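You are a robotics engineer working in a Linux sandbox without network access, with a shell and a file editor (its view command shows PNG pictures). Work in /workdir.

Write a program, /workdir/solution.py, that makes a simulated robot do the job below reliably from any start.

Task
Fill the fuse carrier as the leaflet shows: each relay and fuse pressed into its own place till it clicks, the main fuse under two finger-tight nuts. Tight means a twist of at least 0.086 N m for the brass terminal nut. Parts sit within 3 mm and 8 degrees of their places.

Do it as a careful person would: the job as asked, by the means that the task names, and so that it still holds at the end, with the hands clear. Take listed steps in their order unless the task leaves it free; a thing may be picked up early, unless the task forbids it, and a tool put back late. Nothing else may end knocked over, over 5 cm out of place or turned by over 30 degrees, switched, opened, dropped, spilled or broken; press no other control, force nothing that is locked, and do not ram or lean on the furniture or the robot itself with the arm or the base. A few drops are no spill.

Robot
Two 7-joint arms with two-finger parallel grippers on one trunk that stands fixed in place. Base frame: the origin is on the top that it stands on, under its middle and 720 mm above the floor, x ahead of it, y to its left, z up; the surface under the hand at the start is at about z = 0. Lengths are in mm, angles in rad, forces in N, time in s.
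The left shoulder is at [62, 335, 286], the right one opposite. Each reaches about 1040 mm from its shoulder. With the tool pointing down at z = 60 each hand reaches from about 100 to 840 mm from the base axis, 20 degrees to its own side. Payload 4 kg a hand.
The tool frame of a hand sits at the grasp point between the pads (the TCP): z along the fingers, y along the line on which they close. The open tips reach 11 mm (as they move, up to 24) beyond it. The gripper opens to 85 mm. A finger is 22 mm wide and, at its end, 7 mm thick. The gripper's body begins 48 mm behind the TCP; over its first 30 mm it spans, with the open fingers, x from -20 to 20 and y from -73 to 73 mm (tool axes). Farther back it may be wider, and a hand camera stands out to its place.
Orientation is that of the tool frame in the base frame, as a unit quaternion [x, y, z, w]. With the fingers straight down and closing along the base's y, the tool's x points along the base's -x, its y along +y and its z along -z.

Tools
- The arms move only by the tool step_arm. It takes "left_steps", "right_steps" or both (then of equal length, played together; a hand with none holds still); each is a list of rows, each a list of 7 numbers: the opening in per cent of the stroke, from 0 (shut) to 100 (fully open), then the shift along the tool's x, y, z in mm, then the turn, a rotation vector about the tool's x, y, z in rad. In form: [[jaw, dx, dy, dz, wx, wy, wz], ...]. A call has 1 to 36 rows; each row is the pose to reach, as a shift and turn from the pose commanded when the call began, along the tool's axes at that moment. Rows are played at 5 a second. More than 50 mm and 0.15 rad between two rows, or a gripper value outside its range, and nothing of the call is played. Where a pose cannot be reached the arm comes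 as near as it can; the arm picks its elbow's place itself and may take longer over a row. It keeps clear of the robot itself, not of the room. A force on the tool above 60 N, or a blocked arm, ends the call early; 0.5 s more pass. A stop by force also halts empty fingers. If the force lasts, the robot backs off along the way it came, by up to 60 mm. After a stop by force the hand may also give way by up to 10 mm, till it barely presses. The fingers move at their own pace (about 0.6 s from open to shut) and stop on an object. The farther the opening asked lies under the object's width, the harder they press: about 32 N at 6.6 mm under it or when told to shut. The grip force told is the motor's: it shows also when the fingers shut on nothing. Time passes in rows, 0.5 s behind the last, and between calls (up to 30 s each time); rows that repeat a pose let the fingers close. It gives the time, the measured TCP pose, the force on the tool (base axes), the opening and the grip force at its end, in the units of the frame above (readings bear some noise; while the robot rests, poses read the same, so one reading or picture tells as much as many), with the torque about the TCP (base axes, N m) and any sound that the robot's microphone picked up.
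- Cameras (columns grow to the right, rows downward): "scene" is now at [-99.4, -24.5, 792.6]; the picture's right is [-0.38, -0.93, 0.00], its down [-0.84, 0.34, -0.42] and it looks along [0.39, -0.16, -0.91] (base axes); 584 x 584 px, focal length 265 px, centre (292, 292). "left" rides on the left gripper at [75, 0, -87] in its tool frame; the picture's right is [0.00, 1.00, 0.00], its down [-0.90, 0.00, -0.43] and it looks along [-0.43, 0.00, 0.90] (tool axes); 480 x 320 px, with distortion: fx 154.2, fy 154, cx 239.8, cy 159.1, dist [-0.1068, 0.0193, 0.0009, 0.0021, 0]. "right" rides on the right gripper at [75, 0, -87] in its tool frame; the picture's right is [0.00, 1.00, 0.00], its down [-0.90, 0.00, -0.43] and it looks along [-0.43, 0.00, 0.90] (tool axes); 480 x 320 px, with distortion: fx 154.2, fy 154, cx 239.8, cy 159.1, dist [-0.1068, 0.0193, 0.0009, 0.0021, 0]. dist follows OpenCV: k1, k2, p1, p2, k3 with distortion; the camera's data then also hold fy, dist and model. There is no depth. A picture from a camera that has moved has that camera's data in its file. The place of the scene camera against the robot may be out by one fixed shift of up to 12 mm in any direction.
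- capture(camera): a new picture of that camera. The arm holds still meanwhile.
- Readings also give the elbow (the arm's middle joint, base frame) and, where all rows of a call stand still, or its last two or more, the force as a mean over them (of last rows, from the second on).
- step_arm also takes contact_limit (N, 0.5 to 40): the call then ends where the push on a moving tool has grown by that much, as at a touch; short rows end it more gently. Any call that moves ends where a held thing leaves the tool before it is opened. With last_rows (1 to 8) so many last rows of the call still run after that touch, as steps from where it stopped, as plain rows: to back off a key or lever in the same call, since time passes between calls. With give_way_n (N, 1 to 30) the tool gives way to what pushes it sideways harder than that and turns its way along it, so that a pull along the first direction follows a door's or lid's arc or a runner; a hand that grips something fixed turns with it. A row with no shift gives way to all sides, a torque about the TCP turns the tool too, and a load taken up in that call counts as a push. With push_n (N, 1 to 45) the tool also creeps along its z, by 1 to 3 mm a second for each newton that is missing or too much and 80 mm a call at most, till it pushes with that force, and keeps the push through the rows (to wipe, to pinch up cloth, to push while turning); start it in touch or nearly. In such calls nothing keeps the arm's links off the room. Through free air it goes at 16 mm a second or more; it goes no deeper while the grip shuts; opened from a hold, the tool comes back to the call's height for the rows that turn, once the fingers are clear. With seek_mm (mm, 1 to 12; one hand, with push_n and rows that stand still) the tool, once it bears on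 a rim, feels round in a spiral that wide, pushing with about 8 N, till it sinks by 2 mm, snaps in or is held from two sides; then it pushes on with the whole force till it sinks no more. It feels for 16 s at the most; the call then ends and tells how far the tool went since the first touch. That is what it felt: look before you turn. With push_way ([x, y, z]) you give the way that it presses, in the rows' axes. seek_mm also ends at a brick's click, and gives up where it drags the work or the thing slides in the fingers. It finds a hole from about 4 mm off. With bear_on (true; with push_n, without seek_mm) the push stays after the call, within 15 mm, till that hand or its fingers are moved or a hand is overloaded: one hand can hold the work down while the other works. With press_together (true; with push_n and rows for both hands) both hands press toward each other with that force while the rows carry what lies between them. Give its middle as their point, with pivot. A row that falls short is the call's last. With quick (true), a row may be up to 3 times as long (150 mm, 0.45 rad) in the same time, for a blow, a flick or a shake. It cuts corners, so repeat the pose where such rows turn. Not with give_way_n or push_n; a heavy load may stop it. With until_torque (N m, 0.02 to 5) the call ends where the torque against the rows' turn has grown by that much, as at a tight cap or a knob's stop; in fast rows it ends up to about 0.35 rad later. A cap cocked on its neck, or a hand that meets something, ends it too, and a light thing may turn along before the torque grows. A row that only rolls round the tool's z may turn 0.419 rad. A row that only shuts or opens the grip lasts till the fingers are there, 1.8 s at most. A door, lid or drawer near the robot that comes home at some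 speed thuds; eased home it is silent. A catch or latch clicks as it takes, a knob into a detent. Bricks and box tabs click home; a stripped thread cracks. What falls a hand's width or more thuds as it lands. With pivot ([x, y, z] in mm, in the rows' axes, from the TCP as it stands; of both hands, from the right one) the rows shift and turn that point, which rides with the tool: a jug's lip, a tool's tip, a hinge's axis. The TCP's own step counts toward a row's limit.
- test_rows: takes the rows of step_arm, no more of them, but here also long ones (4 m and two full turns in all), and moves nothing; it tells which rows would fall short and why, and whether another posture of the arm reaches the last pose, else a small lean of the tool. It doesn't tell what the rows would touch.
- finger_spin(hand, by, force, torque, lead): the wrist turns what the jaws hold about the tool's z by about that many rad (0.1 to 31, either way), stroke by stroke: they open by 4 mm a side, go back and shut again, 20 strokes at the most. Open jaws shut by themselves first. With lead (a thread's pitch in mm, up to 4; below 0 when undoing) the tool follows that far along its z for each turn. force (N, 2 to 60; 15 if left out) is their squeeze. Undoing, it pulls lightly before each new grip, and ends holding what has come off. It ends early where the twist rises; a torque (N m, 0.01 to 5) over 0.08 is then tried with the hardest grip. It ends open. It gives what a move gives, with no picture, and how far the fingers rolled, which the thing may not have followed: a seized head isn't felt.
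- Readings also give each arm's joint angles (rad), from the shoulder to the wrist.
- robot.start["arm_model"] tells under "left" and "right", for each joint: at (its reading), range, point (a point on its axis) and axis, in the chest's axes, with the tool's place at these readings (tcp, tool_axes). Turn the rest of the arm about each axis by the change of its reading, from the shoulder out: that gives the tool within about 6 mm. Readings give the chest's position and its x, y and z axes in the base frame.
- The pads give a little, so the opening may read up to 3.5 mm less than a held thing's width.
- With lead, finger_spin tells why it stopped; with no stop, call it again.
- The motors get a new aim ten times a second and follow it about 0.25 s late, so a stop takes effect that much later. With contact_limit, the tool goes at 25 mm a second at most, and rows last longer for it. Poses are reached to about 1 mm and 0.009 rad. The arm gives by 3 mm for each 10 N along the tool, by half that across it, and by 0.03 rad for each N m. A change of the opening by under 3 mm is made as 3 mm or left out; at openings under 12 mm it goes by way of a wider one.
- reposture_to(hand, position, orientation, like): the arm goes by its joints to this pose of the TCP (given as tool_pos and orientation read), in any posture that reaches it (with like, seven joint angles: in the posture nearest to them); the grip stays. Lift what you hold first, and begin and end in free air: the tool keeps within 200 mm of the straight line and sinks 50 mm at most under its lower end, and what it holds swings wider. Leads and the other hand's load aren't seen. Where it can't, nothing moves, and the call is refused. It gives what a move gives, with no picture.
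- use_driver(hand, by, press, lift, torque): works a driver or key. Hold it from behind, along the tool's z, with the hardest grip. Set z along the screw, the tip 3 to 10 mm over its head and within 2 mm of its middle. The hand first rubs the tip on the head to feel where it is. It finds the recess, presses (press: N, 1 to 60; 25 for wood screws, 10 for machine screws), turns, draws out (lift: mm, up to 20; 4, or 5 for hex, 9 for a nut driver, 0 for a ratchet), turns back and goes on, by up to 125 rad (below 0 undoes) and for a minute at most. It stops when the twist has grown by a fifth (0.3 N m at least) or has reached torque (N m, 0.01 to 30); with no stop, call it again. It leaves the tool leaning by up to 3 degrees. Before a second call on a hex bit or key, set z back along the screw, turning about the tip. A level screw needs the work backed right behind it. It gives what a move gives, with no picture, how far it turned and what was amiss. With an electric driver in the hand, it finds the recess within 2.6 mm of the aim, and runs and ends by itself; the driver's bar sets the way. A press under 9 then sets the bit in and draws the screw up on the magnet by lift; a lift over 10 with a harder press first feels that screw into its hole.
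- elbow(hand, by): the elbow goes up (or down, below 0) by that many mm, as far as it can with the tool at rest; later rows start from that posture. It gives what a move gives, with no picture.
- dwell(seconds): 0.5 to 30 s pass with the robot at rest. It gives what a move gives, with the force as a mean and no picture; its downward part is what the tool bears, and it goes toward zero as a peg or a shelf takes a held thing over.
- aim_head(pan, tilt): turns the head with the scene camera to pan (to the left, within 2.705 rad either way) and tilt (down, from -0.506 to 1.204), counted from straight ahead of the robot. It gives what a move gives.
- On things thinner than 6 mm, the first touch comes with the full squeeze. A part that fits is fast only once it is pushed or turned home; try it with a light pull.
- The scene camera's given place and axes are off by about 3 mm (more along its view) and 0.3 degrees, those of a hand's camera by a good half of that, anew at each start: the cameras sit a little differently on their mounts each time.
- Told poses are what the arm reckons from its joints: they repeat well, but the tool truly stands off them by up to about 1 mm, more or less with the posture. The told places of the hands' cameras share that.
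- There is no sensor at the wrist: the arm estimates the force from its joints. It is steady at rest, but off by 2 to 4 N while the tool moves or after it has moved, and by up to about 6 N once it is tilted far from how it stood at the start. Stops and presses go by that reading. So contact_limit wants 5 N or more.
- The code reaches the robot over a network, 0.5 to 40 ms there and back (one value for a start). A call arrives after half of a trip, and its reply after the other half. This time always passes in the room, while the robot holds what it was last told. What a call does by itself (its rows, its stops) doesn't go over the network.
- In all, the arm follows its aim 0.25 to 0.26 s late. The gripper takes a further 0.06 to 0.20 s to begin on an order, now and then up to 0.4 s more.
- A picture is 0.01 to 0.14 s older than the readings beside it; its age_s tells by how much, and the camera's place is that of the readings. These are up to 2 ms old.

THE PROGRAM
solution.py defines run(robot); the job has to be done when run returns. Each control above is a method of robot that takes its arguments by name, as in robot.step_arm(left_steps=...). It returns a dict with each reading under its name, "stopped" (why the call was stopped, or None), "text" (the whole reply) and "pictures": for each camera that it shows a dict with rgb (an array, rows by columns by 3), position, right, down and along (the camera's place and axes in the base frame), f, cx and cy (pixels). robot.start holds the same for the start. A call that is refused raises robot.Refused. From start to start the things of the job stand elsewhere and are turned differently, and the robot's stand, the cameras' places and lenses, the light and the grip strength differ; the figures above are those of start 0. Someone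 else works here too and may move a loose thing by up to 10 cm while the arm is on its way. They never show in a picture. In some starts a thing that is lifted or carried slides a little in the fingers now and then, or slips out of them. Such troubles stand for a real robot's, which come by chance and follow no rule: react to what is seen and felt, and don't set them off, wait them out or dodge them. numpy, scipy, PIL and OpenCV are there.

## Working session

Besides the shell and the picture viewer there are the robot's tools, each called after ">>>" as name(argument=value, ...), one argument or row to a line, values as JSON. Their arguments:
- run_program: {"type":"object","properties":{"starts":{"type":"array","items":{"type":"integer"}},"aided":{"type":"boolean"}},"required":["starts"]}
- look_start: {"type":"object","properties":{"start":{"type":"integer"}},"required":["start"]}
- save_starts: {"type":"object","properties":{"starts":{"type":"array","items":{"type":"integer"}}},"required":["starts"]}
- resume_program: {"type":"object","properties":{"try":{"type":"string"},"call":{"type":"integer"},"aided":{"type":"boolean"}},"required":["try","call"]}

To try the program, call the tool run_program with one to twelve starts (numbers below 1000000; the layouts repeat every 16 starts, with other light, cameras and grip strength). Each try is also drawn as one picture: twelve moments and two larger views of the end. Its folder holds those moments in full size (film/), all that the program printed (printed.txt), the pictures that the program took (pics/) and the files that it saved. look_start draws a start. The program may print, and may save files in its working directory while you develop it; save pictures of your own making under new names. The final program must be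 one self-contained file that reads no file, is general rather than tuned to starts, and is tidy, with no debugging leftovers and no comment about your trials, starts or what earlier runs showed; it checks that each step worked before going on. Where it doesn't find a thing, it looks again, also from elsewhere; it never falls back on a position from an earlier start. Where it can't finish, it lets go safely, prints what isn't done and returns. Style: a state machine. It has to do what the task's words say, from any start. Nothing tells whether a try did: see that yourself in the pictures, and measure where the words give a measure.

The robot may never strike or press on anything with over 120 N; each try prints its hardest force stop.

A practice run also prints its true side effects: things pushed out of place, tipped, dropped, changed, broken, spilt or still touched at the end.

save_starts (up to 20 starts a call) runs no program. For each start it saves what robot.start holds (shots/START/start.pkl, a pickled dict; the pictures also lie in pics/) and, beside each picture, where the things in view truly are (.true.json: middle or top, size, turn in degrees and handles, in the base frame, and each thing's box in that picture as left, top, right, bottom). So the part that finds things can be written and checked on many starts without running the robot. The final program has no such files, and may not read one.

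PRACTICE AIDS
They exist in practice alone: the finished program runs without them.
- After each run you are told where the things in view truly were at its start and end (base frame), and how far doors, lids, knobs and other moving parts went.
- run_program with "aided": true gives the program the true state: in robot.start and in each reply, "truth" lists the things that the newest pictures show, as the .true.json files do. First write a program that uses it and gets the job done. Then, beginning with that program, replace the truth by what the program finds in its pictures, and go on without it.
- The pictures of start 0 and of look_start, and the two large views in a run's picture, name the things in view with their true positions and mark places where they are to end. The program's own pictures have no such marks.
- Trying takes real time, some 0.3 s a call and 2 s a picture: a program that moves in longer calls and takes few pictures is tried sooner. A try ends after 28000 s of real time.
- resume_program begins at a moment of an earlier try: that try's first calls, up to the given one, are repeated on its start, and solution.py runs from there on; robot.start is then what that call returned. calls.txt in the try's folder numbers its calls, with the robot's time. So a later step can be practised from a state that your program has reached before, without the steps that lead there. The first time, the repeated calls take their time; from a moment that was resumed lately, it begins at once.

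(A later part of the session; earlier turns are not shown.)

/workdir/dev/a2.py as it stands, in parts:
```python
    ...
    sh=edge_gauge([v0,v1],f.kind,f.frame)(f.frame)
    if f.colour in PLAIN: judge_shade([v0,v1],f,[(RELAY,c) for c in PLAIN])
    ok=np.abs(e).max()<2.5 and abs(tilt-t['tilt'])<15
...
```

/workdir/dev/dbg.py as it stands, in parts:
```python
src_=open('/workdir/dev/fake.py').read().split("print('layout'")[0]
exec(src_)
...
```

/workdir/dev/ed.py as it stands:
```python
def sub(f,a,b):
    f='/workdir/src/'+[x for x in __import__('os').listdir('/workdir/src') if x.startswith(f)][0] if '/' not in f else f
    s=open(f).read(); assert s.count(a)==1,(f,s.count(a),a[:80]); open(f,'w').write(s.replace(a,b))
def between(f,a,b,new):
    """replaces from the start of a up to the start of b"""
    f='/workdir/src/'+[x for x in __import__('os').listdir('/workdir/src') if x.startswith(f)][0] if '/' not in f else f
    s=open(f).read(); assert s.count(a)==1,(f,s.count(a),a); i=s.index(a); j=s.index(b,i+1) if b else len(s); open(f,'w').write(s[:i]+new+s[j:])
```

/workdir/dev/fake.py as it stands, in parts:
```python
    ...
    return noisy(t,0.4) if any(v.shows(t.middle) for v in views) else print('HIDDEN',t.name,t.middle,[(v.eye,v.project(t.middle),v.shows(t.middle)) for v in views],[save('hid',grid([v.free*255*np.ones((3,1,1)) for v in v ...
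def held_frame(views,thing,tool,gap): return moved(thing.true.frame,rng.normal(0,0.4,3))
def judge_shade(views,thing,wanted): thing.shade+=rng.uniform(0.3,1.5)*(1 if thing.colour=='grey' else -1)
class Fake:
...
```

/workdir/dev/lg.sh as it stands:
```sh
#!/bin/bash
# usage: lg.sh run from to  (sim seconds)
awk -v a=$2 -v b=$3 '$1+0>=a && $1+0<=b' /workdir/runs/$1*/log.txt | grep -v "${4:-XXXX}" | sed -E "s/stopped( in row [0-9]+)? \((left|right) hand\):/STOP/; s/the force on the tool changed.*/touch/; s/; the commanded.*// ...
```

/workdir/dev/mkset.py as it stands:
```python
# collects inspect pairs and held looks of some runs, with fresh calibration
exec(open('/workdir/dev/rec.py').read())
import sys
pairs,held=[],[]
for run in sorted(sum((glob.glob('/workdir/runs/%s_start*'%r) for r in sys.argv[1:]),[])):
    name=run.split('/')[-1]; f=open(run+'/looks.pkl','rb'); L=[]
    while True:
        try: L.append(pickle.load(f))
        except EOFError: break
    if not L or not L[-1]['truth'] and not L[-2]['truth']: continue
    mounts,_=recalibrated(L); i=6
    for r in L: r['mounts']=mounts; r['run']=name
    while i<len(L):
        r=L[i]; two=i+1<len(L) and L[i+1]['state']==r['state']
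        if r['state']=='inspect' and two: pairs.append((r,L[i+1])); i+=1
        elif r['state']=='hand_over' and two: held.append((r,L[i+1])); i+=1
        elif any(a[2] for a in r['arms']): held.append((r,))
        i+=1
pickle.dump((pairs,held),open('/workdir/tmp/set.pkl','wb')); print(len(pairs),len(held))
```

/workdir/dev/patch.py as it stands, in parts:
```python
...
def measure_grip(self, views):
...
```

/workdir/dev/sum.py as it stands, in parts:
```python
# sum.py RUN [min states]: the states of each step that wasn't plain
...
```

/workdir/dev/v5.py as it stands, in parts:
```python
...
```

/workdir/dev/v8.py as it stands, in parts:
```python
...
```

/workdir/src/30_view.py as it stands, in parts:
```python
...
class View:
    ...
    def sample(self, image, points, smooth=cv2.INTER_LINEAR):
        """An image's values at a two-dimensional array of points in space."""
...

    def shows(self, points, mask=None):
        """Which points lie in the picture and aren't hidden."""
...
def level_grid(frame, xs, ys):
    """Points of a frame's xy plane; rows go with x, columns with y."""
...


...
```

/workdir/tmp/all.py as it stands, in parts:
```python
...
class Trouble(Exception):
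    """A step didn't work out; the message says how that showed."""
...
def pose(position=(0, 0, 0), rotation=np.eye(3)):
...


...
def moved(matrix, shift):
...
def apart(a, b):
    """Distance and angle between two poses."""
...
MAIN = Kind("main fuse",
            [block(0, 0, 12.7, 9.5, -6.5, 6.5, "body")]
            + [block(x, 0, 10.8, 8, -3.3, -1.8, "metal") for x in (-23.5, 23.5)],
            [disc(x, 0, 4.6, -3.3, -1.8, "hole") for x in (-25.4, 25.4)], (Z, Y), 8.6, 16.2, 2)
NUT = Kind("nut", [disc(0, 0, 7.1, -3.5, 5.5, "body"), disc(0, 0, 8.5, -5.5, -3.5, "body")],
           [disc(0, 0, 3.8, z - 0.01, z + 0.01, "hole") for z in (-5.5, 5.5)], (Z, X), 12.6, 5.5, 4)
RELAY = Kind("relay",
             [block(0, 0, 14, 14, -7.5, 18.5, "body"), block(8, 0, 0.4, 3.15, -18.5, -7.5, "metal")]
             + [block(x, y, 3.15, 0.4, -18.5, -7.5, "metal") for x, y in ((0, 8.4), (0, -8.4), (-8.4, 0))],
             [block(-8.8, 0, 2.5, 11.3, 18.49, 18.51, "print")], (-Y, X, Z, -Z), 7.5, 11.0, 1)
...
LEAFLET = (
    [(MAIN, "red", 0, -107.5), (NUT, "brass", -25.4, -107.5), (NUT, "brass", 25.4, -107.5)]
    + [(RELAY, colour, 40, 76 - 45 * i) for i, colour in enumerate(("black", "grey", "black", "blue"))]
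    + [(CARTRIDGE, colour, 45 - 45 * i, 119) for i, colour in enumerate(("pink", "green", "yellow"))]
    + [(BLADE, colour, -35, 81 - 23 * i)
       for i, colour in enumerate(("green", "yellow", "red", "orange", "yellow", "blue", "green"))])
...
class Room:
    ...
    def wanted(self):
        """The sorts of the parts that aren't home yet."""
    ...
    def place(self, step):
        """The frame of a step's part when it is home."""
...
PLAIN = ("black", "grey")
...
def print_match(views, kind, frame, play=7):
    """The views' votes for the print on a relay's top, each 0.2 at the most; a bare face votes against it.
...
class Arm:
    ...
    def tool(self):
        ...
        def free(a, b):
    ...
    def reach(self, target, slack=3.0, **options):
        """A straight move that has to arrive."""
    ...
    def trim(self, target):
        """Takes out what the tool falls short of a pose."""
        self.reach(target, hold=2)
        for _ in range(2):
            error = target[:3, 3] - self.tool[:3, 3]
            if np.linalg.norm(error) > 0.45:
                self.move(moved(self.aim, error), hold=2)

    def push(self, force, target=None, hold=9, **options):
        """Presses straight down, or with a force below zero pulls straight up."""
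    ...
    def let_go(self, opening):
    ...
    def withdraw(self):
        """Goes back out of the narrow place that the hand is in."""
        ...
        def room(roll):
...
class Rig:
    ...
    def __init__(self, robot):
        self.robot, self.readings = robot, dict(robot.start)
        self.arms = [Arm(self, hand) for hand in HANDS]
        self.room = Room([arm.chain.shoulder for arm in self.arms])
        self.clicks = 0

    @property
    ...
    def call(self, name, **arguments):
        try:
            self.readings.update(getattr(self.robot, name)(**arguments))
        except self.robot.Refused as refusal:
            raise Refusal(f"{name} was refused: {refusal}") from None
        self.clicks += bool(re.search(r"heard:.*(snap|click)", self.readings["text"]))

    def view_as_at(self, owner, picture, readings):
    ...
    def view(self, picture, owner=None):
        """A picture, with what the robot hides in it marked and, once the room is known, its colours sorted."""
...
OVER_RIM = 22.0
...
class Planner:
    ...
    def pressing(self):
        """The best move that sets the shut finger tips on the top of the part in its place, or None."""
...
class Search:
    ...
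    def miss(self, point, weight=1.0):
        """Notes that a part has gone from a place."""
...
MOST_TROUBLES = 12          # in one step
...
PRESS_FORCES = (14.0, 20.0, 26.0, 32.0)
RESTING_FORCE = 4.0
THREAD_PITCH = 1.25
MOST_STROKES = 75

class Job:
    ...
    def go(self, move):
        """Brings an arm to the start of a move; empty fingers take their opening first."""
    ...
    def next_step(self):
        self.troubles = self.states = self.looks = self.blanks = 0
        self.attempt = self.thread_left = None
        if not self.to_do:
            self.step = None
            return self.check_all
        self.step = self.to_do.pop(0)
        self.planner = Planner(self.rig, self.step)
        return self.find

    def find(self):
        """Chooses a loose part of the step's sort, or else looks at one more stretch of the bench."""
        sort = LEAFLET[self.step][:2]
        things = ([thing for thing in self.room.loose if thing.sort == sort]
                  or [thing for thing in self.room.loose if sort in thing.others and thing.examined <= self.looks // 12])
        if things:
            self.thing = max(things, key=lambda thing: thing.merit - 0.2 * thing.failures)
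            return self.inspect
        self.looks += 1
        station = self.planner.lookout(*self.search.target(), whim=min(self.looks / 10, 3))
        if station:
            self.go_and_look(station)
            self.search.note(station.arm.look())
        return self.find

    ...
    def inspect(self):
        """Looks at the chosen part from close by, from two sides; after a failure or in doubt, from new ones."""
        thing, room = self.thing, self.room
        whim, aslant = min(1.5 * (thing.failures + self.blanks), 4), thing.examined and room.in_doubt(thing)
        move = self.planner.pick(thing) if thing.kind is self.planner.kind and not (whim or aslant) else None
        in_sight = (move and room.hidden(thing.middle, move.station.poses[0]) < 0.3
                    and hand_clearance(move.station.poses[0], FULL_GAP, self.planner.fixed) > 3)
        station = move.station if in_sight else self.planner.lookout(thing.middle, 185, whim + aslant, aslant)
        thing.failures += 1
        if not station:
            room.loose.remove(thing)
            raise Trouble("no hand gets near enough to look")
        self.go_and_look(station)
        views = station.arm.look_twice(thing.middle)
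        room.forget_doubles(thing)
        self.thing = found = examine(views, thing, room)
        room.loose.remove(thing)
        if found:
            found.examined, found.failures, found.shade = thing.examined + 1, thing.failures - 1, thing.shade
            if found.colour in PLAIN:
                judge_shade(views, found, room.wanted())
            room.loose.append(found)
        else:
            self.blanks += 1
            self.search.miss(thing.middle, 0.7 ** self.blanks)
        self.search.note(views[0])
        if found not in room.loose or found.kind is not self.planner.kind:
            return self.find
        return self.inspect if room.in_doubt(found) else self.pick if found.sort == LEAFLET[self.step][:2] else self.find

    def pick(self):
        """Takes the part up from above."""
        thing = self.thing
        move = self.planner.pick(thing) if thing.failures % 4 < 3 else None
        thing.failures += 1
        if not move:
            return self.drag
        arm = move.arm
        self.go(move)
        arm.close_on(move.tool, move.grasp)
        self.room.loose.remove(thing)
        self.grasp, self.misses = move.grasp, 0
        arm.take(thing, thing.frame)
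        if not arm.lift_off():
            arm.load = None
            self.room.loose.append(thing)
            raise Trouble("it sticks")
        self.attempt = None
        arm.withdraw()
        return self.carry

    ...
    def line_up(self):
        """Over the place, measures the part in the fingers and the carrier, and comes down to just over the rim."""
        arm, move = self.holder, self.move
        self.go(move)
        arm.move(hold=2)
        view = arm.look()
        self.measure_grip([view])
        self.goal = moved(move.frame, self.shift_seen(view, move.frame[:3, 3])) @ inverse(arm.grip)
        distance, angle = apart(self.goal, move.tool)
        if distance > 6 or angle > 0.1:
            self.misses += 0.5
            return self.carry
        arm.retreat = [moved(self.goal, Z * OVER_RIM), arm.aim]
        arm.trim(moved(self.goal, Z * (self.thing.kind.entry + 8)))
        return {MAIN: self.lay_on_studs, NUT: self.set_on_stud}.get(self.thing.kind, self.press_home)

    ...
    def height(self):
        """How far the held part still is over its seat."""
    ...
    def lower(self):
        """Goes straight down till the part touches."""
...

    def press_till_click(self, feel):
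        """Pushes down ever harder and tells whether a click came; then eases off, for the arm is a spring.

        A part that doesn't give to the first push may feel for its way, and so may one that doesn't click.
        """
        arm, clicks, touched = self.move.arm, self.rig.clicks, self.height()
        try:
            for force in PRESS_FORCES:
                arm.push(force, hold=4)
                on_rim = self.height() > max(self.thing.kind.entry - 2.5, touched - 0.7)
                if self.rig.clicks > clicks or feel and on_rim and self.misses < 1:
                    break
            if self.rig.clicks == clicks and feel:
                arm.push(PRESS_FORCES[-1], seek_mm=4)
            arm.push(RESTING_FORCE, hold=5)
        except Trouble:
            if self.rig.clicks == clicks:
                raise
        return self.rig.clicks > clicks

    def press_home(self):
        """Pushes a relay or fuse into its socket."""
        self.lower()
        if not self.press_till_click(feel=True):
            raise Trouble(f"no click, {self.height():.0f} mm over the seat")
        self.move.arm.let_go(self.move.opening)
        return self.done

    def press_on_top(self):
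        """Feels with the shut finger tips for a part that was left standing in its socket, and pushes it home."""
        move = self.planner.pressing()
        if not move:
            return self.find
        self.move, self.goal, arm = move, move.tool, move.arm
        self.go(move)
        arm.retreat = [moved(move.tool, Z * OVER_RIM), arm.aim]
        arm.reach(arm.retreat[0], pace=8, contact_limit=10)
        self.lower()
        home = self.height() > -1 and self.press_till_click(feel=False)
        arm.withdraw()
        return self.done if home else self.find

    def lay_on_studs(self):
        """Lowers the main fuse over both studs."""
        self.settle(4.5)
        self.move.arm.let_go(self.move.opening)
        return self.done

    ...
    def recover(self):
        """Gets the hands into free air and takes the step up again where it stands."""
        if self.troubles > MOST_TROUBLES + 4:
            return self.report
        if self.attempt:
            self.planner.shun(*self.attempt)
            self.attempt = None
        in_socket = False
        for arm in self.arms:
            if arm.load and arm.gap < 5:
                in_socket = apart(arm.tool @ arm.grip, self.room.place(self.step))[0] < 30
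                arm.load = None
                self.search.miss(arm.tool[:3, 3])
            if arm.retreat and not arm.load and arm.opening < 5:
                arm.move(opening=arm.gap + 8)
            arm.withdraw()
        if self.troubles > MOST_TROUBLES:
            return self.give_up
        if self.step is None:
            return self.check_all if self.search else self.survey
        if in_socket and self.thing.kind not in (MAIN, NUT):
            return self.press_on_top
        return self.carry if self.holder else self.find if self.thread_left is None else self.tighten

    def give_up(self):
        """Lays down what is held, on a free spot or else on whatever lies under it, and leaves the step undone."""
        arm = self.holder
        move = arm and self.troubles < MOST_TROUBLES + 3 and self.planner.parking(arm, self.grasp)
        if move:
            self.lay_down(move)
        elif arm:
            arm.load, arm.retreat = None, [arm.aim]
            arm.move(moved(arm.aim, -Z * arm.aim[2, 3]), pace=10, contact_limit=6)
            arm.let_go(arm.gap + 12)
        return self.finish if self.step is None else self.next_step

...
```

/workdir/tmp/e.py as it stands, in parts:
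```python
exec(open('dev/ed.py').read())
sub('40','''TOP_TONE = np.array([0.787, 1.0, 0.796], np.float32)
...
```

```bash
cd /workdir; grep -h -o "heard:[^;]*" runs/02*/log.txt | cut -c1-24 | sed 's/ stopped.*//; s/ the .*//' | sort | uniq -c | sort -rn | head; grep -n "clicks\|heard" dev/patch.py dev/fake.py | cut -c1-220; python3 - <<'E'
exec(open('dev/ed.py').read())
sub('45',"        self.clicks = 0\n","        self.clicked = False        # whether the latest sound of a push fit was that of its going home\n")
sub('45','''        self.clicks += bool(re.search(r"heard:.*(snap|click)", self.readings["text"]))
''','''        for sound in re.findall(r"snap|click|pop", " ".join(re.findall(r"heard:.*", self.readings["text"]))):
            self.clicked = sound != "pop"
''')
sub('45','''        """Takes out what the tool falls short of a pose."""
        self.reach(target, hold=2)
''','''        """Goes gently to a pose and takes out what the tool falls short of it."""
        self.reach(target, pace=6, hold=2, contact_limit=10)
''')
between('60',"    def press_till_click","    def lay_on_studs",'''    def press_till_click(self, feel):
        """Pushes down ever harder till a click comes or the part is at the bottom; then eases off, for the arm is a spring.

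        A part that stays up may feel for its way: at once if it doesn't give at all, else in the end.
        """
        arm, heights = self.move.arm, [self.height()]
        for force in PRESS_FORCES:
            arm.push(force, hold=4)
            heights.append(self.height())
            on_rim = heights[-1] > max(self.thing.kind.entry - 2.5, heights[0] - 0.7)
            at_bottom = heights[-2] - 0.4 < heights[-1] < SEAT_PLAY
            if self.rig.clicked or at_bottom or feel and on_rim and self.misses < 1:
                break
        if feel and not self.rig.clicked and self.height() > SEAT_PLAY:
            arm.push(PRESS_FORCES[-1], seek_mm=4)
        arm.push(RESTING_FORCE, hold=5)

    def press_home(self):
        """Pushes a relay or fuse into its socket. One that goes in without a click is pressed once more, let free."""
        self.lower()
        self.press_till_click(feel=True)
        if not self.rig.clicked and self.height() > SEAT_PLAY:
            raise Trouble(f"no click, {self.height():.0f} mm over the seat")
        self.move.arm.let_go(self.move.opening)
        return self.done if self.rig.clicked else self.press_on_top

    def press_on_top(self):
        """Feels with the shut finger tips for a part that stands in its socket, and pushes it home or takes it out again."""
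        move = self.planner.pressing()
        if not move:
            return self.find
        self.move, self.goal, arm = move, move.tool, move.arm
        self.go(move)
        arm.retreat = [moved(move.tool, Z * OVER_RIM), arm.aim]
        arm.reach(arm.retreat[0], pace=8, contact_limit=10)
        self.lower()
        there = self.height() > -SEAT_PLAY
        if there:
            self.press_till_click(feel=False)
            self.thing.frame = moved(move.frame, Z * max(self.height(), 0))
        arm.withdraw()
        if self.rig.clicked or not there:
            return self.done if self.rig.clicked else self.find
        self.room.loose.append(self.thing)
        self.troubles += 1
        return self.pick

''')
sub('60',"RESTING_FORCE = 4.0\n","RESTING_FORCE = 4.0\nSEAT_PLAY = 1.5             # how closely a held part's height is known\n")
sub('60','''        self.attempt = self.thread_left = None
        if not self.to_do''','''        self.attempt = self.thread_left = None
        self.rig.clicked = False
        if not self.to_do''')
between('60',"        in_socket = False\n","    def give_up",'''        in_socket = False
        for arm in self.arms:
            if arm.load and (arm.gap < 5 or self.rig.clicked):
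                in_socket = apart(arm.tool @ arm.grip, self.room.place(self.step))[0] < 30
                arm.load = None
                self.search.miss(arm.tool[:3, 3], not self.rig.clicked)
            if arm.retreat and not arm.load and arm.opening < 5:
                arm.move(opening=arm.gap + 8)
            arm.withdraw()
        if self.rig.clicked and self.step is not None:
            return self.done
        if self.troubles > MOST_TROUBLES:
            return self.give_up
        if self.step is None:
            return self.check_all if self.search else self.survey
        if in_socket and self.thing.kind not in (MAIN, NUT):
            return self.press_on_top
        return self.carry if self.holder else self.find if self.thread_left is None else self.tighten

''')
# shade
between('40',"def judge_shade","def held_frame",'''def judge_shade(views, thing):
    """The views' votes on whether a lying relay is grey or black. Glare and shadow, which mislead, keep a vote small."""
    points = level_grid(pose(thing.top), *[np.arange(-8, 9, 2)] * 2)
    lights = [np.percentile(view.sample(view.tints.light, points), 30) for view in views if view.shows(points).all()]
    return float((np.clip((np.array(lights) - 1.04) / 0.38, -1, 1) ** 3).sum())


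def judge_print(view, thing):
    """A weightier vote on a held relay: its white print stands out far more from black than from grey, in any light."""
    if print_match([view], RELAY, thing.frame) < 0.1:
        return 0.0
    points = level_grid(thing.frame @ pose(Z * RELAY.high[2]), *[np.arange(-12, 13)] * 2)
    ground, ink = np.percentile(view.sample(view.tints.whiteness, points)[view.shows(points)], (30, 95))
    return 8.0 * (int(ink < 3.3 * ground) - int(ink > 4.2 * ground))


''')
sub('60','''            if found.colour in PLAIN:
                judge_shade(views, found, room.wanted())
''','''            if found.colour in PLAIN:
                self.settle_colour(judge_shade(views, found))
''')
sub('60','''    def pick(self):
''','''    def settle_colour(self, votes):
        """Calls a relay grey or black by all its votes. The longer the step's sort is missed, the likelier that is."""
        self.thing.shade += votes
        leaning = self.looks / 5 * {"grey": 1, "black": -1}.get(LEAFLET[self.step][1], 0)
        colour = PLAIN[self.thing.shade + min(max(leaning, -5), 5) > 0]
        if (RELAY, colour) in self.room.wanted():
            self.thing.colour = colour

    def pick(self):
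''')
sub('60','''        self.measure_grip([view])
        self.goal =''','''        self.measure_grip([view])
        if self.thing.colour in PLAIN:
            self.settle_colour(judge_print(view, self.thing))
        if self.thing.sort != LEAFLET[self.step][:2]:
            return self.park
        self.goal =''')
E
sed -i 's/judge_shade(\[v0,v1\],f,\[(RELAY,c) for c in PLAIN\])/f.shade=judge_shade([v0,v1],f); f.colour=PLAIN[f.shade>0]/' dev/a2.py; cat dev/fake.py | cut -c1-200
```

```text
    336 heard: snap
      8 heard: snap hardest pres
      6 heard: snap stops so far
      4 heard: thud
      1 heard: pop stops so far:
      1 heard: pop
dev/fake.py:111:            return s.out('sank','heard: snap')
# kinematic stand-in for the robot: checks planning and state logic (vision replaced by truth)
exec(open('/workdir/dev/ld.py').read())
import sys,copy
S=int(sys.argv[1]); VERB='-v' in sys.argv; rng=np.random.default_rng(S)
rig0,st0=rig_of(S%16); R0=rig0.room
def all_truth(s):
    out={}
    for cam in ('scene','left','right'):
        for t in truth_of(s,cam): out[(t['name'],tuple(t['centre']))]=t
    return list(out.values())
R0.carrier=pose((*R0.carrier[:2,3],42))
if S>=16:
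    c=np.array([rng.uniform(175,285),rng.uniform(-270,135),42]); sh=c-R0.carrier[:3,3]
    R0.carrier=pose(c); R0.leaflet=pose((c[0]+rng.uniform(190,250),c[1]+rng.uniform(-50,250),0)); R0.bench=np.array([[-50,min(c[1]-620,-520)],[c[0]+460,max(c[1]+620,520)]])
R0.rack=moved(R0.carrier,(-18,-273,-24))
TRUE=[]
if S<16:
    for t in all_truth(S):
        k,c=true_kind(t['name'])
        if k: TRUE.append(Thing(k,c,true_frame(t)))
need=[(k,c) for k,c,_,_ in LEAFLET]
for t in TRUE: need.remove(t.sort)
def penetrates(t,others,m):
    pts=np.vstack([s.corners() for s in t.solids()]+[t.middle[None]])
    return Bulk(others).distance(pts).min()<m
for k,c in need:
    while True:
        up=k.rests[0]; f=pose((*(R0.carrier[:2,3]+rng.uniform((-200,-450),(200,450))),-(k.corners@up).min()),turn(Z*rng.uniform(0,7))@turn_onto(up,Z))
        t=Thing(k,c,f)
        if f[0,3]>85 and np.hypot(*f[:2,3])<640 and not penetrates(t,R0.fixtures(),6) and not penetrates(t,[s for x in TRUE for s in x.solids()],28) and not(apply(inverse(R0.leaflet),f[:3,3])[0]>-25 a
    TRUE.append(t)
find_bench=lambda v:R0.bench; find_carrier=lambda v,b:R0.carrier; find_leaflet=lambda v,r:R0.leaflet; find_rack=lambda v,c:R0.rack
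openings_in=lambda v,c,r:(np.zeros((20,3))+500,None); fit_carrier=lambda *a:(R0.carrier,np.eye(4))
Tints=lambda *a:None
def noisy(t,n):
    x=Thing(t.kind,t.colour,twisted(moved(t.frame,rng.normal(0,n,3)*(1,1,0.3)),Z*rng.normal(0,0.04*n)),0.9); x.true=t; return x
def take_stock(view,room):
    for t in TRUE:
        if not getattr(t,'held',None) and not getattr(t,'home',0) and sees_well(view,t.middle) and view.shows(t.middle+Z*3,view.bare|view.rack) and not any(getattr(x,'true',None) is t for x in room.lo
            x=noisy(t,1.2); x.blur=view.scale(t.middle); room.loose.append(x)
def examine(views,thing,room):
    t=min(TRUE,key=lambda t:np.linalg.norm(t.middle-thing.middle))
    return noisy(t,0.4) if any(v.shows(t.middle) for v in views) else print('HIDDEN',t.name,t.middle,[(v.eye,v.project(t.middle),v.shows(t.middle)) for v in views],[save('hid',grid([v.free*255*np.ones
def held_frame(views,thing,tool,gap): return moved(thing.true.frame,rng.normal(0,0.4,3))
def judge_shade(views,thing,wanted): thing.shade+=rng.uniform(0.3,1.5)*(1 if thing.colour=='grey' else -1)
class Fake:
    class Refused(Exception): pass
    def __init__(s):
        s.start=dict(st0); s.r=dict(st0); s.A={a.hand:a for a in rig0.arms}; s.cmd={h:a.tool for h,a in s.A.items()}; s.t=0; s.warned=set()
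        for h,a in s.A.items(): s.setq(h,a.joints)
        s.start=dict(s.r)
    def setq(s,h,q):
        _,_,p,r=s.A[h].chain.forward(q); T=pose(p[0],r[0])
        s.r.update({h+'_joint angles':list(q),h+'_tool_pos':list(p[0]),h+'_orientation':list(Rotation.from_matrix(r[0]).as_quat())}); rig0.readings=s.r
        for t in TRUE:
            if getattr(t,'held',None) and t.held[0][0]==h: t.frame=T@t.held[0][1]
    def audit(s,h,what):
        a=s.A[h]; free=[x for t in TRUE if not getattr(t,'held',None) and np.linalg.norm(t.middle-a.tool[:3,3])>(45 if what!='repo' else 0) for x in t.solids()]
        B=Bulk(R0.bounds()+R0.fixtures()+free); O=Bulk(a.other.solids())
        for tag,v in (('hand-room',hand_clearance(a.tool,a.gap,B)+ (0.0 if what!='repo' else -2)),('hand-other',hand_clearance(a.tool,a.gap,O)),('links',a.clearance(a.joints,Bulk(B.solids+O.solids),LI
            if v<=0 and not(JOB.step in (1,2) and what!='repo' and 70<a.tool[2,3]<88 and hand_clearance(moved(a.tool,Z*8),a.gap,B)>0) and (tag,JOB.step,what) not in s.warned: s.warned.add((tag,JOB.ste
    def out(s,stopped=None,text=''): s.r.update(stopped=stopped,text=text); return dict(s.r)
    def reposture_to(s,hand,position,orientation,like):
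        q0=np.array(s.r[hand+'_joint angles']); n=int(np.abs(q0-like).max()/0.08)+2; s.t+=np.abs(q0-like).max()/0.4+1
        for q in np.linspace(q0,like,n): s.setq(hand,q); s.audit(hand,'repo')
        s.cmd[hand]=s.A[hand].tool; return s.out()
    def goto(s,h,T):
        a=s.A[h]; q=a.joints; Q=a.chain.postures(T,q[0]+np.linspace(-.2,.2,21))
        if len(Q):
            d=np.linalg.norm(Q-q,axis=1)
            if d.min()<0.9: s.setq(h,Q[d.argmin()]); return True
        print('  !! unreachable',h,T[:3,3],JOB.step); return False
    def grip(s,h,gap):
        a=s.A[h]; T=a.tool
        if gap<5 and s.r.get(h+'_stud'): return
        s.r[h+'_stud']=False
        for t in sorted(TRUE,key=lambda t:not getattr(t,'held',None)):
            t.held=getattr(t,'held',[]); mine=[x for x in t.held if x[0]==h]
            if mine:
                if gap>a.gap:
                    t.held=[(o,inverse(s.A[o].tool)@t.frame) for o,_ in t.held if o!=h]
                    if not t.held:
                        t.home=t.middle[2]>35
                        if not t.home:
                            up=max(np.vstack([np.eye(3),-np.eye(3)]),key=lambda u:t.frame[2,:3]@u); Rr=turn_onto(t.frame[:3,:3]@up,Z)@t.frame[:3,:3]
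                            t.frame=pose((*t.middle[:2],-(t.kind.corners@up).min()),Rr)
                    break
                return
            elif gap<5 and np.linalg.norm(t.middle-apply(T,Z*20))<35:
                if getattr(t,'home',0):
                    if t.kind is NUT: gap=14.5 if T[2,3]<79.5 else 13; t.frame[2,3]=max(55,T[2,3]-25); s.r[h+'_finger_gap']=gap; s.r[h+'_stud']=True; break
                    continue
                sh=np.linspace(0,1,12)[:,None,None,None]; L=apply(inverse(T),np.vstack([(c[:,None]+sh*(c-c[:,None])).reshape(-1,3) for c in [x.corners() for x in t.solids()]]))
                L=L[(np.abs(L[:,0])<11)&(L[:,2]<24)&(np.abs(L[:,1])<a.gap/2+1)]
                if not len(L): continue
                gap=np.ptp(L[:,1])
                g=inverse(T)@t.frame; ax=np.abs(g[1,:3]).argmax()
                if t.kind is not NUT and abs(g[1,ax])>0.97 and abs(gap-(t.kind.high-t.kind.low)[ax])<5: gap=(t.kind.high-t.kind.low)[ax]
                t.held=t.held+[(h,g)]; break
        s.r[h+'_finger_gap']=gap
    def step_arm(s,left_steps=None,right_steps=None,contact_limit=None,push_n=None,seek_mm=None,push_way=None,quick=None):
        h='left' if left_steps else 'right'; rows=left_steps or right_steps; assert len(rows)<=36,len(rows); base=s.cmd[h]; s.t+=len(rows)*0.2+0.5
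        held=next((t for t in TRUE if getattr(t,'held',None) and t.held[0][0]==h),None)
        if push_n==6:
            T=base@pose(rows[-1][1:4]); t=min(TRUE,key=lambda t:np.linalg.norm(t.top-apply(base,Z*24))); print('  drag',t.name,t.middle,T[:3,3]-base[:3,3])
            t.frame=moved(t.frame,T[:3,3]-base[:3,3]); s.goto(h,T); s.cmd[h]=T; return s.out()
        if push_n:
            T=moved(base,Z*(42+held.kind.seat-held.middle[2])); s.goto(h,T); s.cmd[h]=T; s.t+=5
            err=apart(held.frame,R0.place(JOB.step))
            if err[0]>3: print('  !! seated off',err)
            return s.out('sank','heard: snap')
        for row in rows:
            T=base@pose(row[1:4],turn(row[4:])); s.grip(h,row[0]*0.85)
            if not s.goto(h,T): break
            s.cmd[h]=T; s.audit(h,'step')
            if contact_limit and held and held.middle[2]<42+held.kind.seat+(1 if held.kind is MAIN else 9.8 if held.kind is NUT else held.kind.entry-1) and held.middle[2]>35 and np.linalg.norm(held.mi
            if contact_limit==6 and not held and row is rows[-1]: return s.out('touch')
        return s.out()
    def finger_spin(s,hand,by,lead,torque):
        s.grip(hand,23); s.t+=6; T0=s.cmd[hand]
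        for a in np.linspace(0,by,8): T=rolled_by(moved(T0,-Z*a/6.28*lead),a); s.goto(hand,T); s.cmd[hand]=T; s.audit(hand,'spin')
        for t in TRUE:
            if t.kind is NUT and getattr(t,'home',0): t.frame[2,3]=55
        return s.out('twist' if lead<1 else None,'fingers rolled: %.2f'%(by if lead>1 else 0))
    def capture(s,camera):
        if camera=='scene': return st0
        C=s.A[camera].tool@CAMERA_MOUNT; p=dict(st0['pictures'][camera]); s.t+=2
        p.update(position=C[:3,3],right=C[:3,0],down=C[:3,1],along=C[:3,2]); return {'pictures':{camera:p}}
    def aim_head(s,pan,tilt): return s.out()
F=Fake(); JOB=Job(F); seq=[]; last=[0,time.process_time()]
def wrapstate(n):
    f=getattr(Job,n)
    def g(self):
        if n=='next_step':
            if VERB or any(x in seq for x in('drag','park','recover','give_up')): print(' ',self.step,self.title(self.step),' '.join(seq),'sim %.0f cpu %.1f'%(F.t-last[0],time.process_time()-last[1]))
            seq.clear(); last[:]=F.t,time.process_time()
        else: seq.append(n+('(%s)'%self.holder.hand[0] if n=='carry' else ''))
        return f(self)
    setattr(Job,n,g)
for n in 'survey calibrate next_step find inspect pick carry hand_over park line_up drag tighten recover give_up finish'.split(): wrapstate(n)
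print('layout',S,R0.carrier[:2,3]); JOB.run(); print('  sim %.0f cpu %.0f'%(F.t,time.process_time()),__import__('resource').getrusage(0).ru_maxrss//1000)
```

```bash
cd /workdir; python3 - <<'E'
exec(open('dev/ed.py').read())
sub('40',"return 8.0 * (int(","return 12.0 * (int(")
sub('/workdir/dev/fake.py',"def judge_shade(views,thing,wanted): thing.shade+=rng.uniform(0.3,1.5)*(1 if thing.colour=='grey' else -1)","def judge_shade(views,thing): return rng.uniform(-0.6,1.5)*(1 if thing.true.colour=='grey' else -1)\ndef judge_print(view,thing): return 12*(1 if thing.true.colour=='grey' else -1)")
sub('60','''                self.search.miss(arm.tool[:3, 3], not self.rig.clicked)
''','''                self.search.miss(arm.tool[:3, 3], 0 if self.rig.clicked else 1)
''')
E
cat dev/many.sh; cat dev/patch.py | cut -c1-180 | head -70; time N=14 dev/many.sh fake 4 6 2>&1 | cut -c1-200 | tail -30
```

```text
#!/bin/bash
# usage: many.sh script starts...
sc=$1; shift; export OMP_NUM_THREADS=1
printf '%s\n' "$@" | xargs -P2 -I{} sh -c "timeout 500 python3 /workdir/dev/$sc.py {} > /workdir/tmp/f{}.txt 2>&1"
for s in "$@"; do echo "== $s"; grep -v '^layout' /workdir/tmp/f$s.txt | sed -E 's/(find ){3,}/find* /g; s/ (fuse )?for \([^)]*\)//' | cut -c1-200 | uniq | head -${N:-9}; done


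# ================================================================ development logging
import pickle, time, traceback
np.set_printoptions(precision=1, suppress=True, linewidth=220)
LOG = open('log.txt', 'w', buffering=1); DUMP = open('looks.pkl', 'wb'); JOINTS = open('joints.txt', 'w', buffering=1)
class G: job = None; truth = []; n = 0; state = ''; calls = 0
def clock(): return G.job.rig.readings.get('clock', 0) if G.job else 0
def log(*a): print('%6.1f' % clock(), *a, file=LOG)
def plain_thing(t): return (t.kind.name, t.colour, t.frame.copy(), t.merit, t.blur, t.examined)
def nearest_truth(p):
    if not G.truth: return None
    return min(G.truth, key=lambda t: np.linalg.norm(np.array(t['centre']) - p))
def versus(thing):
    t = nearest_truth(thing.middle); f = thing.frame
    s = '%s m%.2f at %s z%s' % (thing.name, thing.merit, thing.middle, f[:3, 2].round(2).tolist())
    if t:
        e = thing.middle - t['centre']; ok = t['name'].startswith(thing.name) or thing.kind is MAIN and 'main' in t['name'] or thing.kind is NUT and 'nut' in t['name']
        s += ' | %s err %s yaw %s tilt %s%s' % ('' if ok else t['name'], e, t['yaw'], t['tilt'], '' if ok and np.linalg.norm(e) < 5 else ' WRONG')
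    return s
_call = Rig.call
def call(self, name, **kw):
    G.calls += 1; t0 = clock(); q0 = np.array(self.readings.get(kw.get('hand', 'left') + '_joint angles'))
    try: _call(self, name, **kw)
    except Trouble as e: log('   refused', name, e); raise
    hand = kw.get('hand') or ('left' if 'left_steps' in kw else 'right'); r = self.readings
    extra = [x for x in r['text'].split('\n') if not x.startswith(('clock', 'left_', 'right_', 'chest', 'head', 'right joints', 'left joints'))]
    opts = {k: v for k, v in kw.items() if k in ('contact_limit', 'push_n', 'seek_mm', 'by', 'until_torque')}
    if name == 'reposture_to':
        q = np.array(r[hand + '_joint angles']); span = np.abs(q - q0).max()
        extra = ['span %.2f off %.2f dt %.1f' % (span, np.abs(q - kw['like']).max(), clock() - t0)] + extra
        print(G.calls, hand, q0.tolist(), q.tolist(), np.round(kw['like'], 3).tolist(), '%.2f' % (clock() - t0), sep=';', file=JOINTS)
    log('    #%d' % G.calls, name[:6], hand[0], len(kw.get(hand + '_steps', ())), opts or '', np.array(r[hand + '_tool_pos']), 'gap', r[hand + '_finger_gap'],
        'F', np.array(r[hand + '_wrist_force']), 'j7 %.2f' % r[hand + '_joint angles'][6], *extra)
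Rig.call = call
def picture(self):
    G.calls += 1
    r = self.rig.robot.capture(camera=self.hand); G.truth = r.get('truth') or []; p = r['pictures'][self.hand]; room = self.rig.room
    rec = dict(n=G.n, call=G.calls, hand=self.hand, state=G.state, step=G.job.step, truth=G.truth, picture={**p, 'rgb': cv2.imencode('.png', p['rgb'])[1]},
               readings={k: v for k, v in self.rig.readings.items() if k not in ('pictures', 'truth')},
               arms=[(a.mount_error, a.top_colour, a.load and plain_thing(a.load), a.grip) for a in self.rig.arms],
               room=(room.bench, room.carrier, room.leaflet, room.rack, [plain_thing(t) for t in room.loose], list(room.fitted)),
               thing=G.job.thing and plain_thing(G.job.thing))
    pickle.dump(rec, DUMP); DUMP.flush(); log('    #%d' % G.calls, 'look', G.n, self.hand); G.n += 1
    return p
Arm.picture = picture
_stock = take_stock
def take_stock(view, room):
    before = list(room.loose); _stock(view, room)
    for t in before:
        if t not in room.loose: log('  - gone', t.name, t.middle)
    for t in room.loose:
        if t not in before: log('  + new', versus(t))
_examine = examine
def examine(views, thing, room):
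    t = _examine(views, thing, room); log('  examine', thing.name, thing.middle, '->', t and versus(t)); return t
_mg = Job.measure_grip
def measure_grip(self, views):
    arm = self.holder; g0 = arm.grip.copy(); _mg(self, views); d = arm.grip[:3, 3] - g0[:3, 3]
    log('  grip moved', d, 'turned', np.degrees(turn_of(arm.grip[:3, :3] @ g0[:3, :3].T)), versus(self.thing), 'x%s' % self.thing.frame[:3, 0].round(2).tolist())
Job.measure_grip = measure_grip
_fit = fit_carrier
def fit_carrier(views, sightings, carrier, a, b):
    c, m = _fit(views, sightings, carrier, a, b); t = [t for t in G.truth if 'carrier' in t['name']]
    log('  carrier', [len(p) for p, _ in sightings], c[:3, 3], 'yaw %.2f' % np.degrees(turn_of(c[:3, :3])[2]), 'mount', m[:3, 3], np.degrees(turn_of(m[:3, :3])), t and (t[0]['centr
    return c, m
def wrap_state(name):
    f = getattr(Job, name)
    def g(self):
        G.state = name; h = self.holder
== 4
black relay: the left arm finds no free way
black relay: the right arm finds no free way
  5 black relay find* recover find* recover find* give_up sim 1308 cpu 46.5
blue relay: the right arm finds no free way
  6 blue relay find inspect pick carry(l) hand_over recover carry(l) hand_over carry(r) line_up sim 87 cpu 1.8
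  11 yellow blade find inspect pick carry(r) park inspect pick carry(r) hand_over carry(r) park inspect pick carry(r) hand_over carry(r) hand_over carry(l) line_up sim 175 cpu 9.6
  15 blue blade find inspect pick carry(l) park inspect pick carry(r) hand_over carry(l) line_up sim 122 cpu 4.0
black relay: the left arm finds no free way
  5 black relay find* recover find* recover find* give_up sim 1554 cpu 39.3
Not done: black relay
  sim 4715 cpu 147 285
== 6
  !! right step links -1.0 step 3 at [122.9  76.2  90.8]
  !! right repo links -12.5 step 3 at [122.9  76.2  90.8]
  9 yellow cartridge find inspect pick carry(l) park inspect pick carry(r) hand_over carry(l) line_up sim 116 cpu 7.2
  12 red blade find inspect pick carry(l) park inspect pick carry(r) hand_over carry(l) line_up sim 110 cpu 9.6
  13 orange blade find inspect pick carry(l) park inspect pick carry(l) hand_over carry(r) line_up sim 111 cpu 5.2
  !! left repo hand-room -0.5 step 15 at [  16.1 -216.1   98.4]
  15 blue blade find inspect pick carry(l) park inspect pick carry(r) hand_over carry(l) line_up sim 124 cpu 5.1
The carrier is filled.
  sim 1843 cpu 72 283
real	2m28.561s
user	3m34.782s
sys	0m4.800s
```

```bash
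cd /workdir; cat dev/tr.py | head -20 | cut -c1-200; python3 dev/mkset.py 023 2>&1 | tail -1; time python3 dev/v5.py 2>&1 | cut -c1-150 | tail -40
```

```text
# truth helpers (development only)
def true_things(r):
    t=r.get('truth') if isinstance(r,dict) else None
    if t is None: return []
    return t['things'] if isinstance(t,dict) else t
def true_kind(name):
    for k,kind in (('main',MAIN),('nut',NUT),('relay',RELAY),('cartridge',CARTRIDGE),('blade',BLADE)):
        if k in name: return kind,{'main':'red','nut':'brass'}.get(k,name.split()[0])
    return None,None
def true_frame(t):
    kind,col=true_kind(t['name']); yaw=t['yaw']; c=t['centre']
    def lie(d,up):
        z=-np.array([np.cos(np.radians(d)),np.sin(np.radians(d)),0])
        if up=='-y': y=-Z; x=np.cross(y,z)
        else: x=Z; y=np.cross(z,x)
        return pose(c,np.array([x,y,z]).T)
    if t['tilt']<45 or kind in(MAIN,NUT): return pose(c,turn(Z*np.radians(yaw+90)))
    if kind is RELAY: return lie(yaw,'-y')
    if kind is BLADE: return lie(yaw+180,'-y')
    return lie(yaw+90,'x')
342 589
023_start59 191 none yellow blade fuse [131.8  30.3  59.1] yellow blade fuse [139.0, 34.0, 47.0]
023_start59 194 none yellow blade fuse [320.4  90.2  16.2] yellow blade fuse [292.0, 67.0, 5.0]
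023_start61 20 none black relay [355.8  37.7  14. ] orange blade fuse [387.0, -75.0, 5.0]
023_start62 24 none black relay [354.4 -56.   14. ] black relay [411.0, -46.0, 14.0]
023_start62 26 black relay m0.93 black relay [411.0, -46.0, 14.0] [ 1.7 -0.2  0. ] tilt 90 90
023_start62 42 black relay m0.81 black relay [448.0, 38.0, 14.0] [1.9 0.4 0. ] tilt 90 90
023_start62 56 pink cartridge fuse m0.93 pink cartridge fuse [150.0, -114.0, 6.0] [ 1.6 -1.5  0. ] tilt 90 90
023_start62 127 green blade fuse m0.96 brass terminal nut [298.0, -181.0, 55.0] [  91.4 -186.2  -50.5] tilt 90 0
023_start63 9 red main fuse m0.93 main fuse [508.0, -366.0, 7.0] [ 0.1  1.8 -0.5] tilt 0 0
023_start63 36 none black relay [355.3 -61.2  14. ] grey relay [313.0, -43.0, 50.0]
023_start63 98 orange blade fuse m0.78 orange blade fuse [313.0, -231.0, 11.0] [0.4 0.8 0.3] tilt 99 90
023_start64 6 red main fuse m1.04 main fuse [441.0, -341.0, 7.0] [-1.9  0.2 -0.5] tilt 0 0
023_start64 18 orange blade fuse m0.48 orange blade fuse [353.0, -427.0, 5.0] [-101.4  -92.8   14.5] tilt 14 90
023_start64 22 brass nut m0.52 orange blade fuse [353.0, -427.0, 5.0] [ -63.6 -104.     3.5] tilt 90 90
023_start64 24 orange blade fuse m0.63 orange blade fuse [353.0, -427.0, 5.0] [-123.8  -99.1   11.7] tilt 14 90
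023_start64 26 orange blade fuse m0.66 orange blade fuse [353.0, -427.0, 5.0] [-85.2 -98.7  12.1] tilt 0 90
023_start64 28 orange blade fuse m0.65 orange blade fuse [353.0, -427.0, 5.0] [-63.6 -99.9  12.1] tilt 0 90
023_start65 17 none black relay [309.   83.1  14. ] yellow blade fuse [390.0, 35.0, 5.0]
023_start65 54 green blade fuse m0.86 brass terminal nut [197.0, -31.0, 55.0] [-25.2 -47.6 -43.8] tilt 98 0
023_start65 123 green blade fuse m0.95 brass terminal nut [197.0, -31.0, 55.0] [-25.1 -47.2 -45.6] tilt 89 0
023_start66 97 orange blade fuse m1.03 orange blade fuse [372.0, -138.0, 5.0] [-0.8  1.8 -0.5] tilt 90 90
023_start66 103 none orange blade fuse [ 335.4 -111.6   46.5] blue relay [313.0, -133.0, 50.0]
023_start66 129 green blade fuse m0.92 brass terminal nut [298.0, -181.0, 55.0] [  23.8 -311.2  -50.5] tilt 90 0
023_start68 22 none black relay [ 349.4 -259.7   14. ] yellow cartridge fuse [387.0, -136.0, 6.0]
023_start68 129 green blade fuse m0.90 blue blade fuse [239.0, -308.0, 46.0] [-50.8  -3.6 -38.2] tilt 89 0
023_start68 131 green blade fuse m0.89 green cartridge fuse [273.0, -155.0, 41.0] [ 16.7 149.  -36.5] tilt 90 0
023_start69 8 none pink cartridge fuse [255.2 -41.8   6. ] pink cartridge fuse [255.0, -43.0, 6.0]
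023_start69 130 yellow blade fuse m0.98 yellow blade fuse [197.0, -430.0, 9.0] [-1.2 -0.1 -0.6] tilt 99 107
023_start70 11 yellow blade fuse m0.99 yellow blade fuse [351.0, -227.0, 10.0] [ 0.   0.2 -0.8] tilt 101 109
023_start70 17 orange blade fuse m0.97 orange blade fuse [270.0, -238.0, 6.0] [ 1.  -0.1 -0.3] tilt 84 95
023_start70 34 none black relay [61.1  1.3 23.2] black relay [133.0, 10.0, 14.0]
023_start70 36 none black relay [53.1 -2.9 17.9] black relay [133.0, 10.0, 14.0]
023_start70 38 none black relay [43.4 -7.7 14.5] black relay [133.0, 10.0, 14.0]
023_start70 56 black relay m0.75 grey relay [457.0, 7.0, 14.0] [-0.8  0.7 -1. ] tilt 90 90
023_start70 206 none black relay [ 366.7 -116.4   14. ] red blade fuse [368.0, -155.0, 5.0]
023_start70 208 none black relay [ 719.4 -704.4   14. ] yellow blade fuse [414.0, -423.0, 5.0]
023_start70 257 green cartridge fuse m0.85 green cartridge fuse [153.0, 57.0, 6.0] [ 1.9 -0.4  0. ] tilt 90 90
023_start70 277 green blade fuse m0.98 brass terminal nut [247.0, -181.0, 55.0] [-109.5   84.   -50.5] tilt 90 0
023_start70 300 orange blade fuse m0.98 orange blade fuse [270.0, -238.0, 6.0] [ 0.2 -0.2  2.3] tilt 96 95
326 median abs [0.52, 0.44, 0.5] 0.34 s each
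real	1m58.432s
user	1m58.514s
sys	0m1.010s
```

```bash
cd /workdir; python3 - <<'E'
exec(open('dev/ed.py').read())
sub('60','''        sort = LEAFLET[self.step][:2]
        things = ([thing for thing in self.room.loose if thing.sort == sort]
                  or [thing for thing in self.room.loose if sort in thing.others and thing.examined <= self.looks // 12])
''','''        sort, wanted = LEAFLET[self.step][:2], self.room.wanted()
        things = [thing for thing in self.room.loose if thing.sort == sort] or [
            thing for thing in self.room.loose
            if sort in thing.others and (thing.sort not in wanted or thing.examined <= self.looks // 12)]
''')
sub('/workdir/dev/fake.py',"x.true=t; return x","x.true=t; x.others=[(RELAY,c) for c in PLAIN]*(t.colour in PLAIN); return x")
E
python3 dev/sum.py 023_start64; W=170 dev/lg.sh 023_start69 40 110 "#" | head -12; W=170 dev/lg.sh 023_start64 60 330 "#" | grep -v "STATE" | head -30; N=90 K=3 C=4 python3 dev/v8.py 023_start69 8 9 023_start64 18 22 24 26 28 29
```

```text
start64 None@0:<calibrate> 0@42:fiPL! 1@80:fiPL!T 2@286:fififfififiP*fifififfiPL!T 3@568:fiPHL! 4@640:fiPHL! 5@730:fiPHL! 6@814:fiPHL! 7@880:fiPHL! 8@956:fiPHL! 9@1022:fiPHL! 10@1084:fiPHL! 11@1147:fiPKiPHL! 12@1263:fiPKiPHL! 13@1356:fiPHL! 14@1425:fiPHL! 15@1489:fiPHL! 16@1551:fiPKiPHL! None@1659:<finish><report> END 1664.5
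 41.2 carrier [32, 33, 31] [273.2 -273.4 42.1] yaw -0.25 mount [1.4 0.3 3.7] [-0.2 0. -0. ] []
 41.2 + new green cartridge fuse m0.81 at [157.1 -134.1 6. ] z[-0.62, -0.78, 0.0] | err [-0.9 0.9 0. ] yaw -38.0 tilt 90
 41.2 + new pink cartridge fuse m0.70 at [255.2 -41.8 6. ] z[-0.5, -0.87, 0.0] | err [0.2 1.2 0. ] yaw -30.0 tilt 90
 41.2 + new yellow blade fuse m0.89 at [117.8 -432.8 4.5] z[0.94, 0.35, 0.0] | err [-2.2 -1.8 -0.5] yaw -160.0 tilt 90
 41.2 + new yellow cartridge fuse m0.90 at [345.6 -8.2 6. ] z[0.26, 0.97, 0.0] | err [-0.4 -0.2 0. ] yaw 162.0 tilt 90
 41.2 + new yellow blade fuse m0.93 at [196.2 -433.5 4.5] z[-0.92, -0.4, 0.0] | err [-0.8 -3.5 -4.5] yaw -155.0 tilt 107 WRONG
 41.2 + new grey relay m0.40 at [362.1 -156.1 14. ] z[0.26, -0.97, 0.0] | err [-0.9 -1.1 0. ] yaw 107.0 tilt 90
 41.2 + new red blade fuse m0.92 at [422.3 -178.5 4.5] z[0.5, -0.87, 0.0] | err [0.3 -0.5 -0.5] yaw -57.0 tilt 90
 41.2 + new orange blade fuse m1.01 at [424.2 -382.7 4.5] z[0.21, -0.98, 0.0] | err [-1.8 -0.7 -0.5] yaw -79.0 tilt 90
 41.2 + new brass nut m0.76 at [97.4 -127.6 8.5] z[0.11, 0.99, 0.0] | err [3.4 -1.6 2.5] yaw 11.0 tilt 0
 41.2 + new green blade fuse m0.74 at [442. -487.2 4.5] z[0.58, -0.81, 0.0] | main fuse err [57. 68.8 -2.5] yaw -130.0 tilt 0 WRONG
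 41.2 + new brass nut m0.73 at [332.6 55.7 5.5] z[0.0, 0.0, 1.0] | err [1.6 0.7 -0.5] yaw 136.0 tilt 0
 68.0 grasp w 19.0 tip [-0.2 -0. -3.8] z [-0.1, -0.0, -0.99] y [0.0, -1.0, 0.0] False
 68.0 grasp w 18.7 tip [-0.2 -0. -3.9] z [-0.1, -0.0, -0.99] y [0.0, -1.0, 0.0] False
 71.7 grip moved [0. 0. -0.] turned [0. -0. 0.] red main fuse m1.04 at [271.4 -281.8 135.3] z[-0.0, 0.0, 1.0] | err [-1.6 0.2 0.3] yaw 89.0 tilt 0 x[1.0, -0.01, 0.0]
 71.7 carrier [29] [272.6 -174.7 41.9] yaw -0.18 mount [0. 0. 0.] [0. 0. 0.] []
 88.6 examine brass nut [426.5 -28.3 5.5] -> brass nut m0.99 at [424.5 -29.2 5.5] z[0.0, 0.0, 1.0] | err [-1.5 -0.2 -0.5] yaw 173.0 tilt 0
 88.6 - gone black relay [367. 37.3 14. ]
 88.6 + new black relay m0.88 at [365.6 37.7 14. ] z[-0.41, -0.91, 0.0] | err [-0.4 0.7 -0. ] yaw 63.0 tilt 90
 100.4 grasp w 17.0 tip [-0. 0.6 -1.8] z [-0.0, 0.0, -1.0] y [1.0, -0.0, -0.0] False
 100.4 grasp w 13.3 tip [-0. 0.6 -1.9] z [-0.0, 0.0, -1.0] y [1.0, -0.0, -0.0] False
 113.3 grip moved [0. 0. -0.] turned [0. -0. -0.] brass nut m0.99 at [246.2 -281.3 148.5] z[-0.0, 0.0, 1.0] | err [-0.8 0.7 -0.5] yaw -1.0 tilt 0 x[-1.0, 0.01, -0.0]
 113.3 carrier [5] [272.6 -173.3 42. ] yaw -0.29 mount [0. 0. 0.] [0. 0. 0.] []
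 129.1 carrier [30] [272.5 -173.1 41.6] yaw -0.22 mount [0. 0. 0.] [0. 0. 0.] []
 294.1 examine yellow cartridge fuse [92.1 -25.6 6. ] -> yellow cartridge fuse m0.96 at [95.7 -29.1 6. ] z[-0.35, 0.94, 0.0] | err [-0.3 0.9 0. ] yaw -159.0 tilt 90
 294.1 - gone red blade fuse [106.9 -82.3 4.5]
 294.1 + new red blade fuse m1.02 at [107.2 -83.4 4.5] z[0.77, 0.63, 0.0] | err [-0.8 -0.4 -0.5] yaw 40.0 tilt 90
 303.2 examine yellow blade fuse [374. -82.2 4.5] -> yellow blade fuse m1.04 at [370.7 -82.1 4.9] z[0.04, -1.0, 0.07] | err [-1.3 -0.1 -0.1] yaw -89.0 tilt 90
 307.7 + new green blade fuse m0.77 at [72. -411. 4.5] z[-0.63, -0.77, 0.0] | err [-1. 2. -0.5] yaw 52.0 tilt 90
 307.7 + new orange blade fuse m0.98 at [354. -427.1 4.5] z[0.98, 0.22, 0.0] | err [1. -0.1 -0.5] yaw 11.0 tilt 90
 307.7 + new brass nut m0.52 at [263.8 -528.3 8.5] z[0.31, -0.95, 0.0] | orange blade fuse err [-89.2 -101.3 3.5] yaw 11.0 tilt 90 WRONG
 307.7 + new yellow blade fuse m1.03 at [130.4 -620.7 4.5] z[0.1, 1.0, 0.0] | err [-0.6 -2.7 -0.5] yaw -96.0 tilt 90
 318.7 examine brass nut [263.8 -528.3 8.5] -> orange blade fuse m0.48 at [251.6 -519.8 19.5] z[0.25, 0.0, 0.97] | err [-101.4 -92.8 14.5] yaw 11.0 tilt 90 WRONG
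 318.7 - gone orange blade fuse [354. -427.1 4.5]
 318.7 + new orange blade fuse m1.03 at [354.6 -427.4 4.5] z[0.98, 0.21, 0.0] | err [1.6 -0.4 -0.5] yaw 11.0 tilt 90
 318.7 + new orange blade fuse m0.46 at [264.6 -521.1 17.1] z[0.0, 0.0, 1.0] | err [-88.4 -94.1 12.1] yaw 11.0 tilt 90 WRONG
 326.1 examine yellow blade fuse [130.4 -620.7 4.5] -> yellow blade fuse m1.03 at [130.7 -618.5 4.5] z[0.1, 1.0, 0.0] | err [-0.3 -0.5 -0.5] yaw -96.0 tilt 90
```

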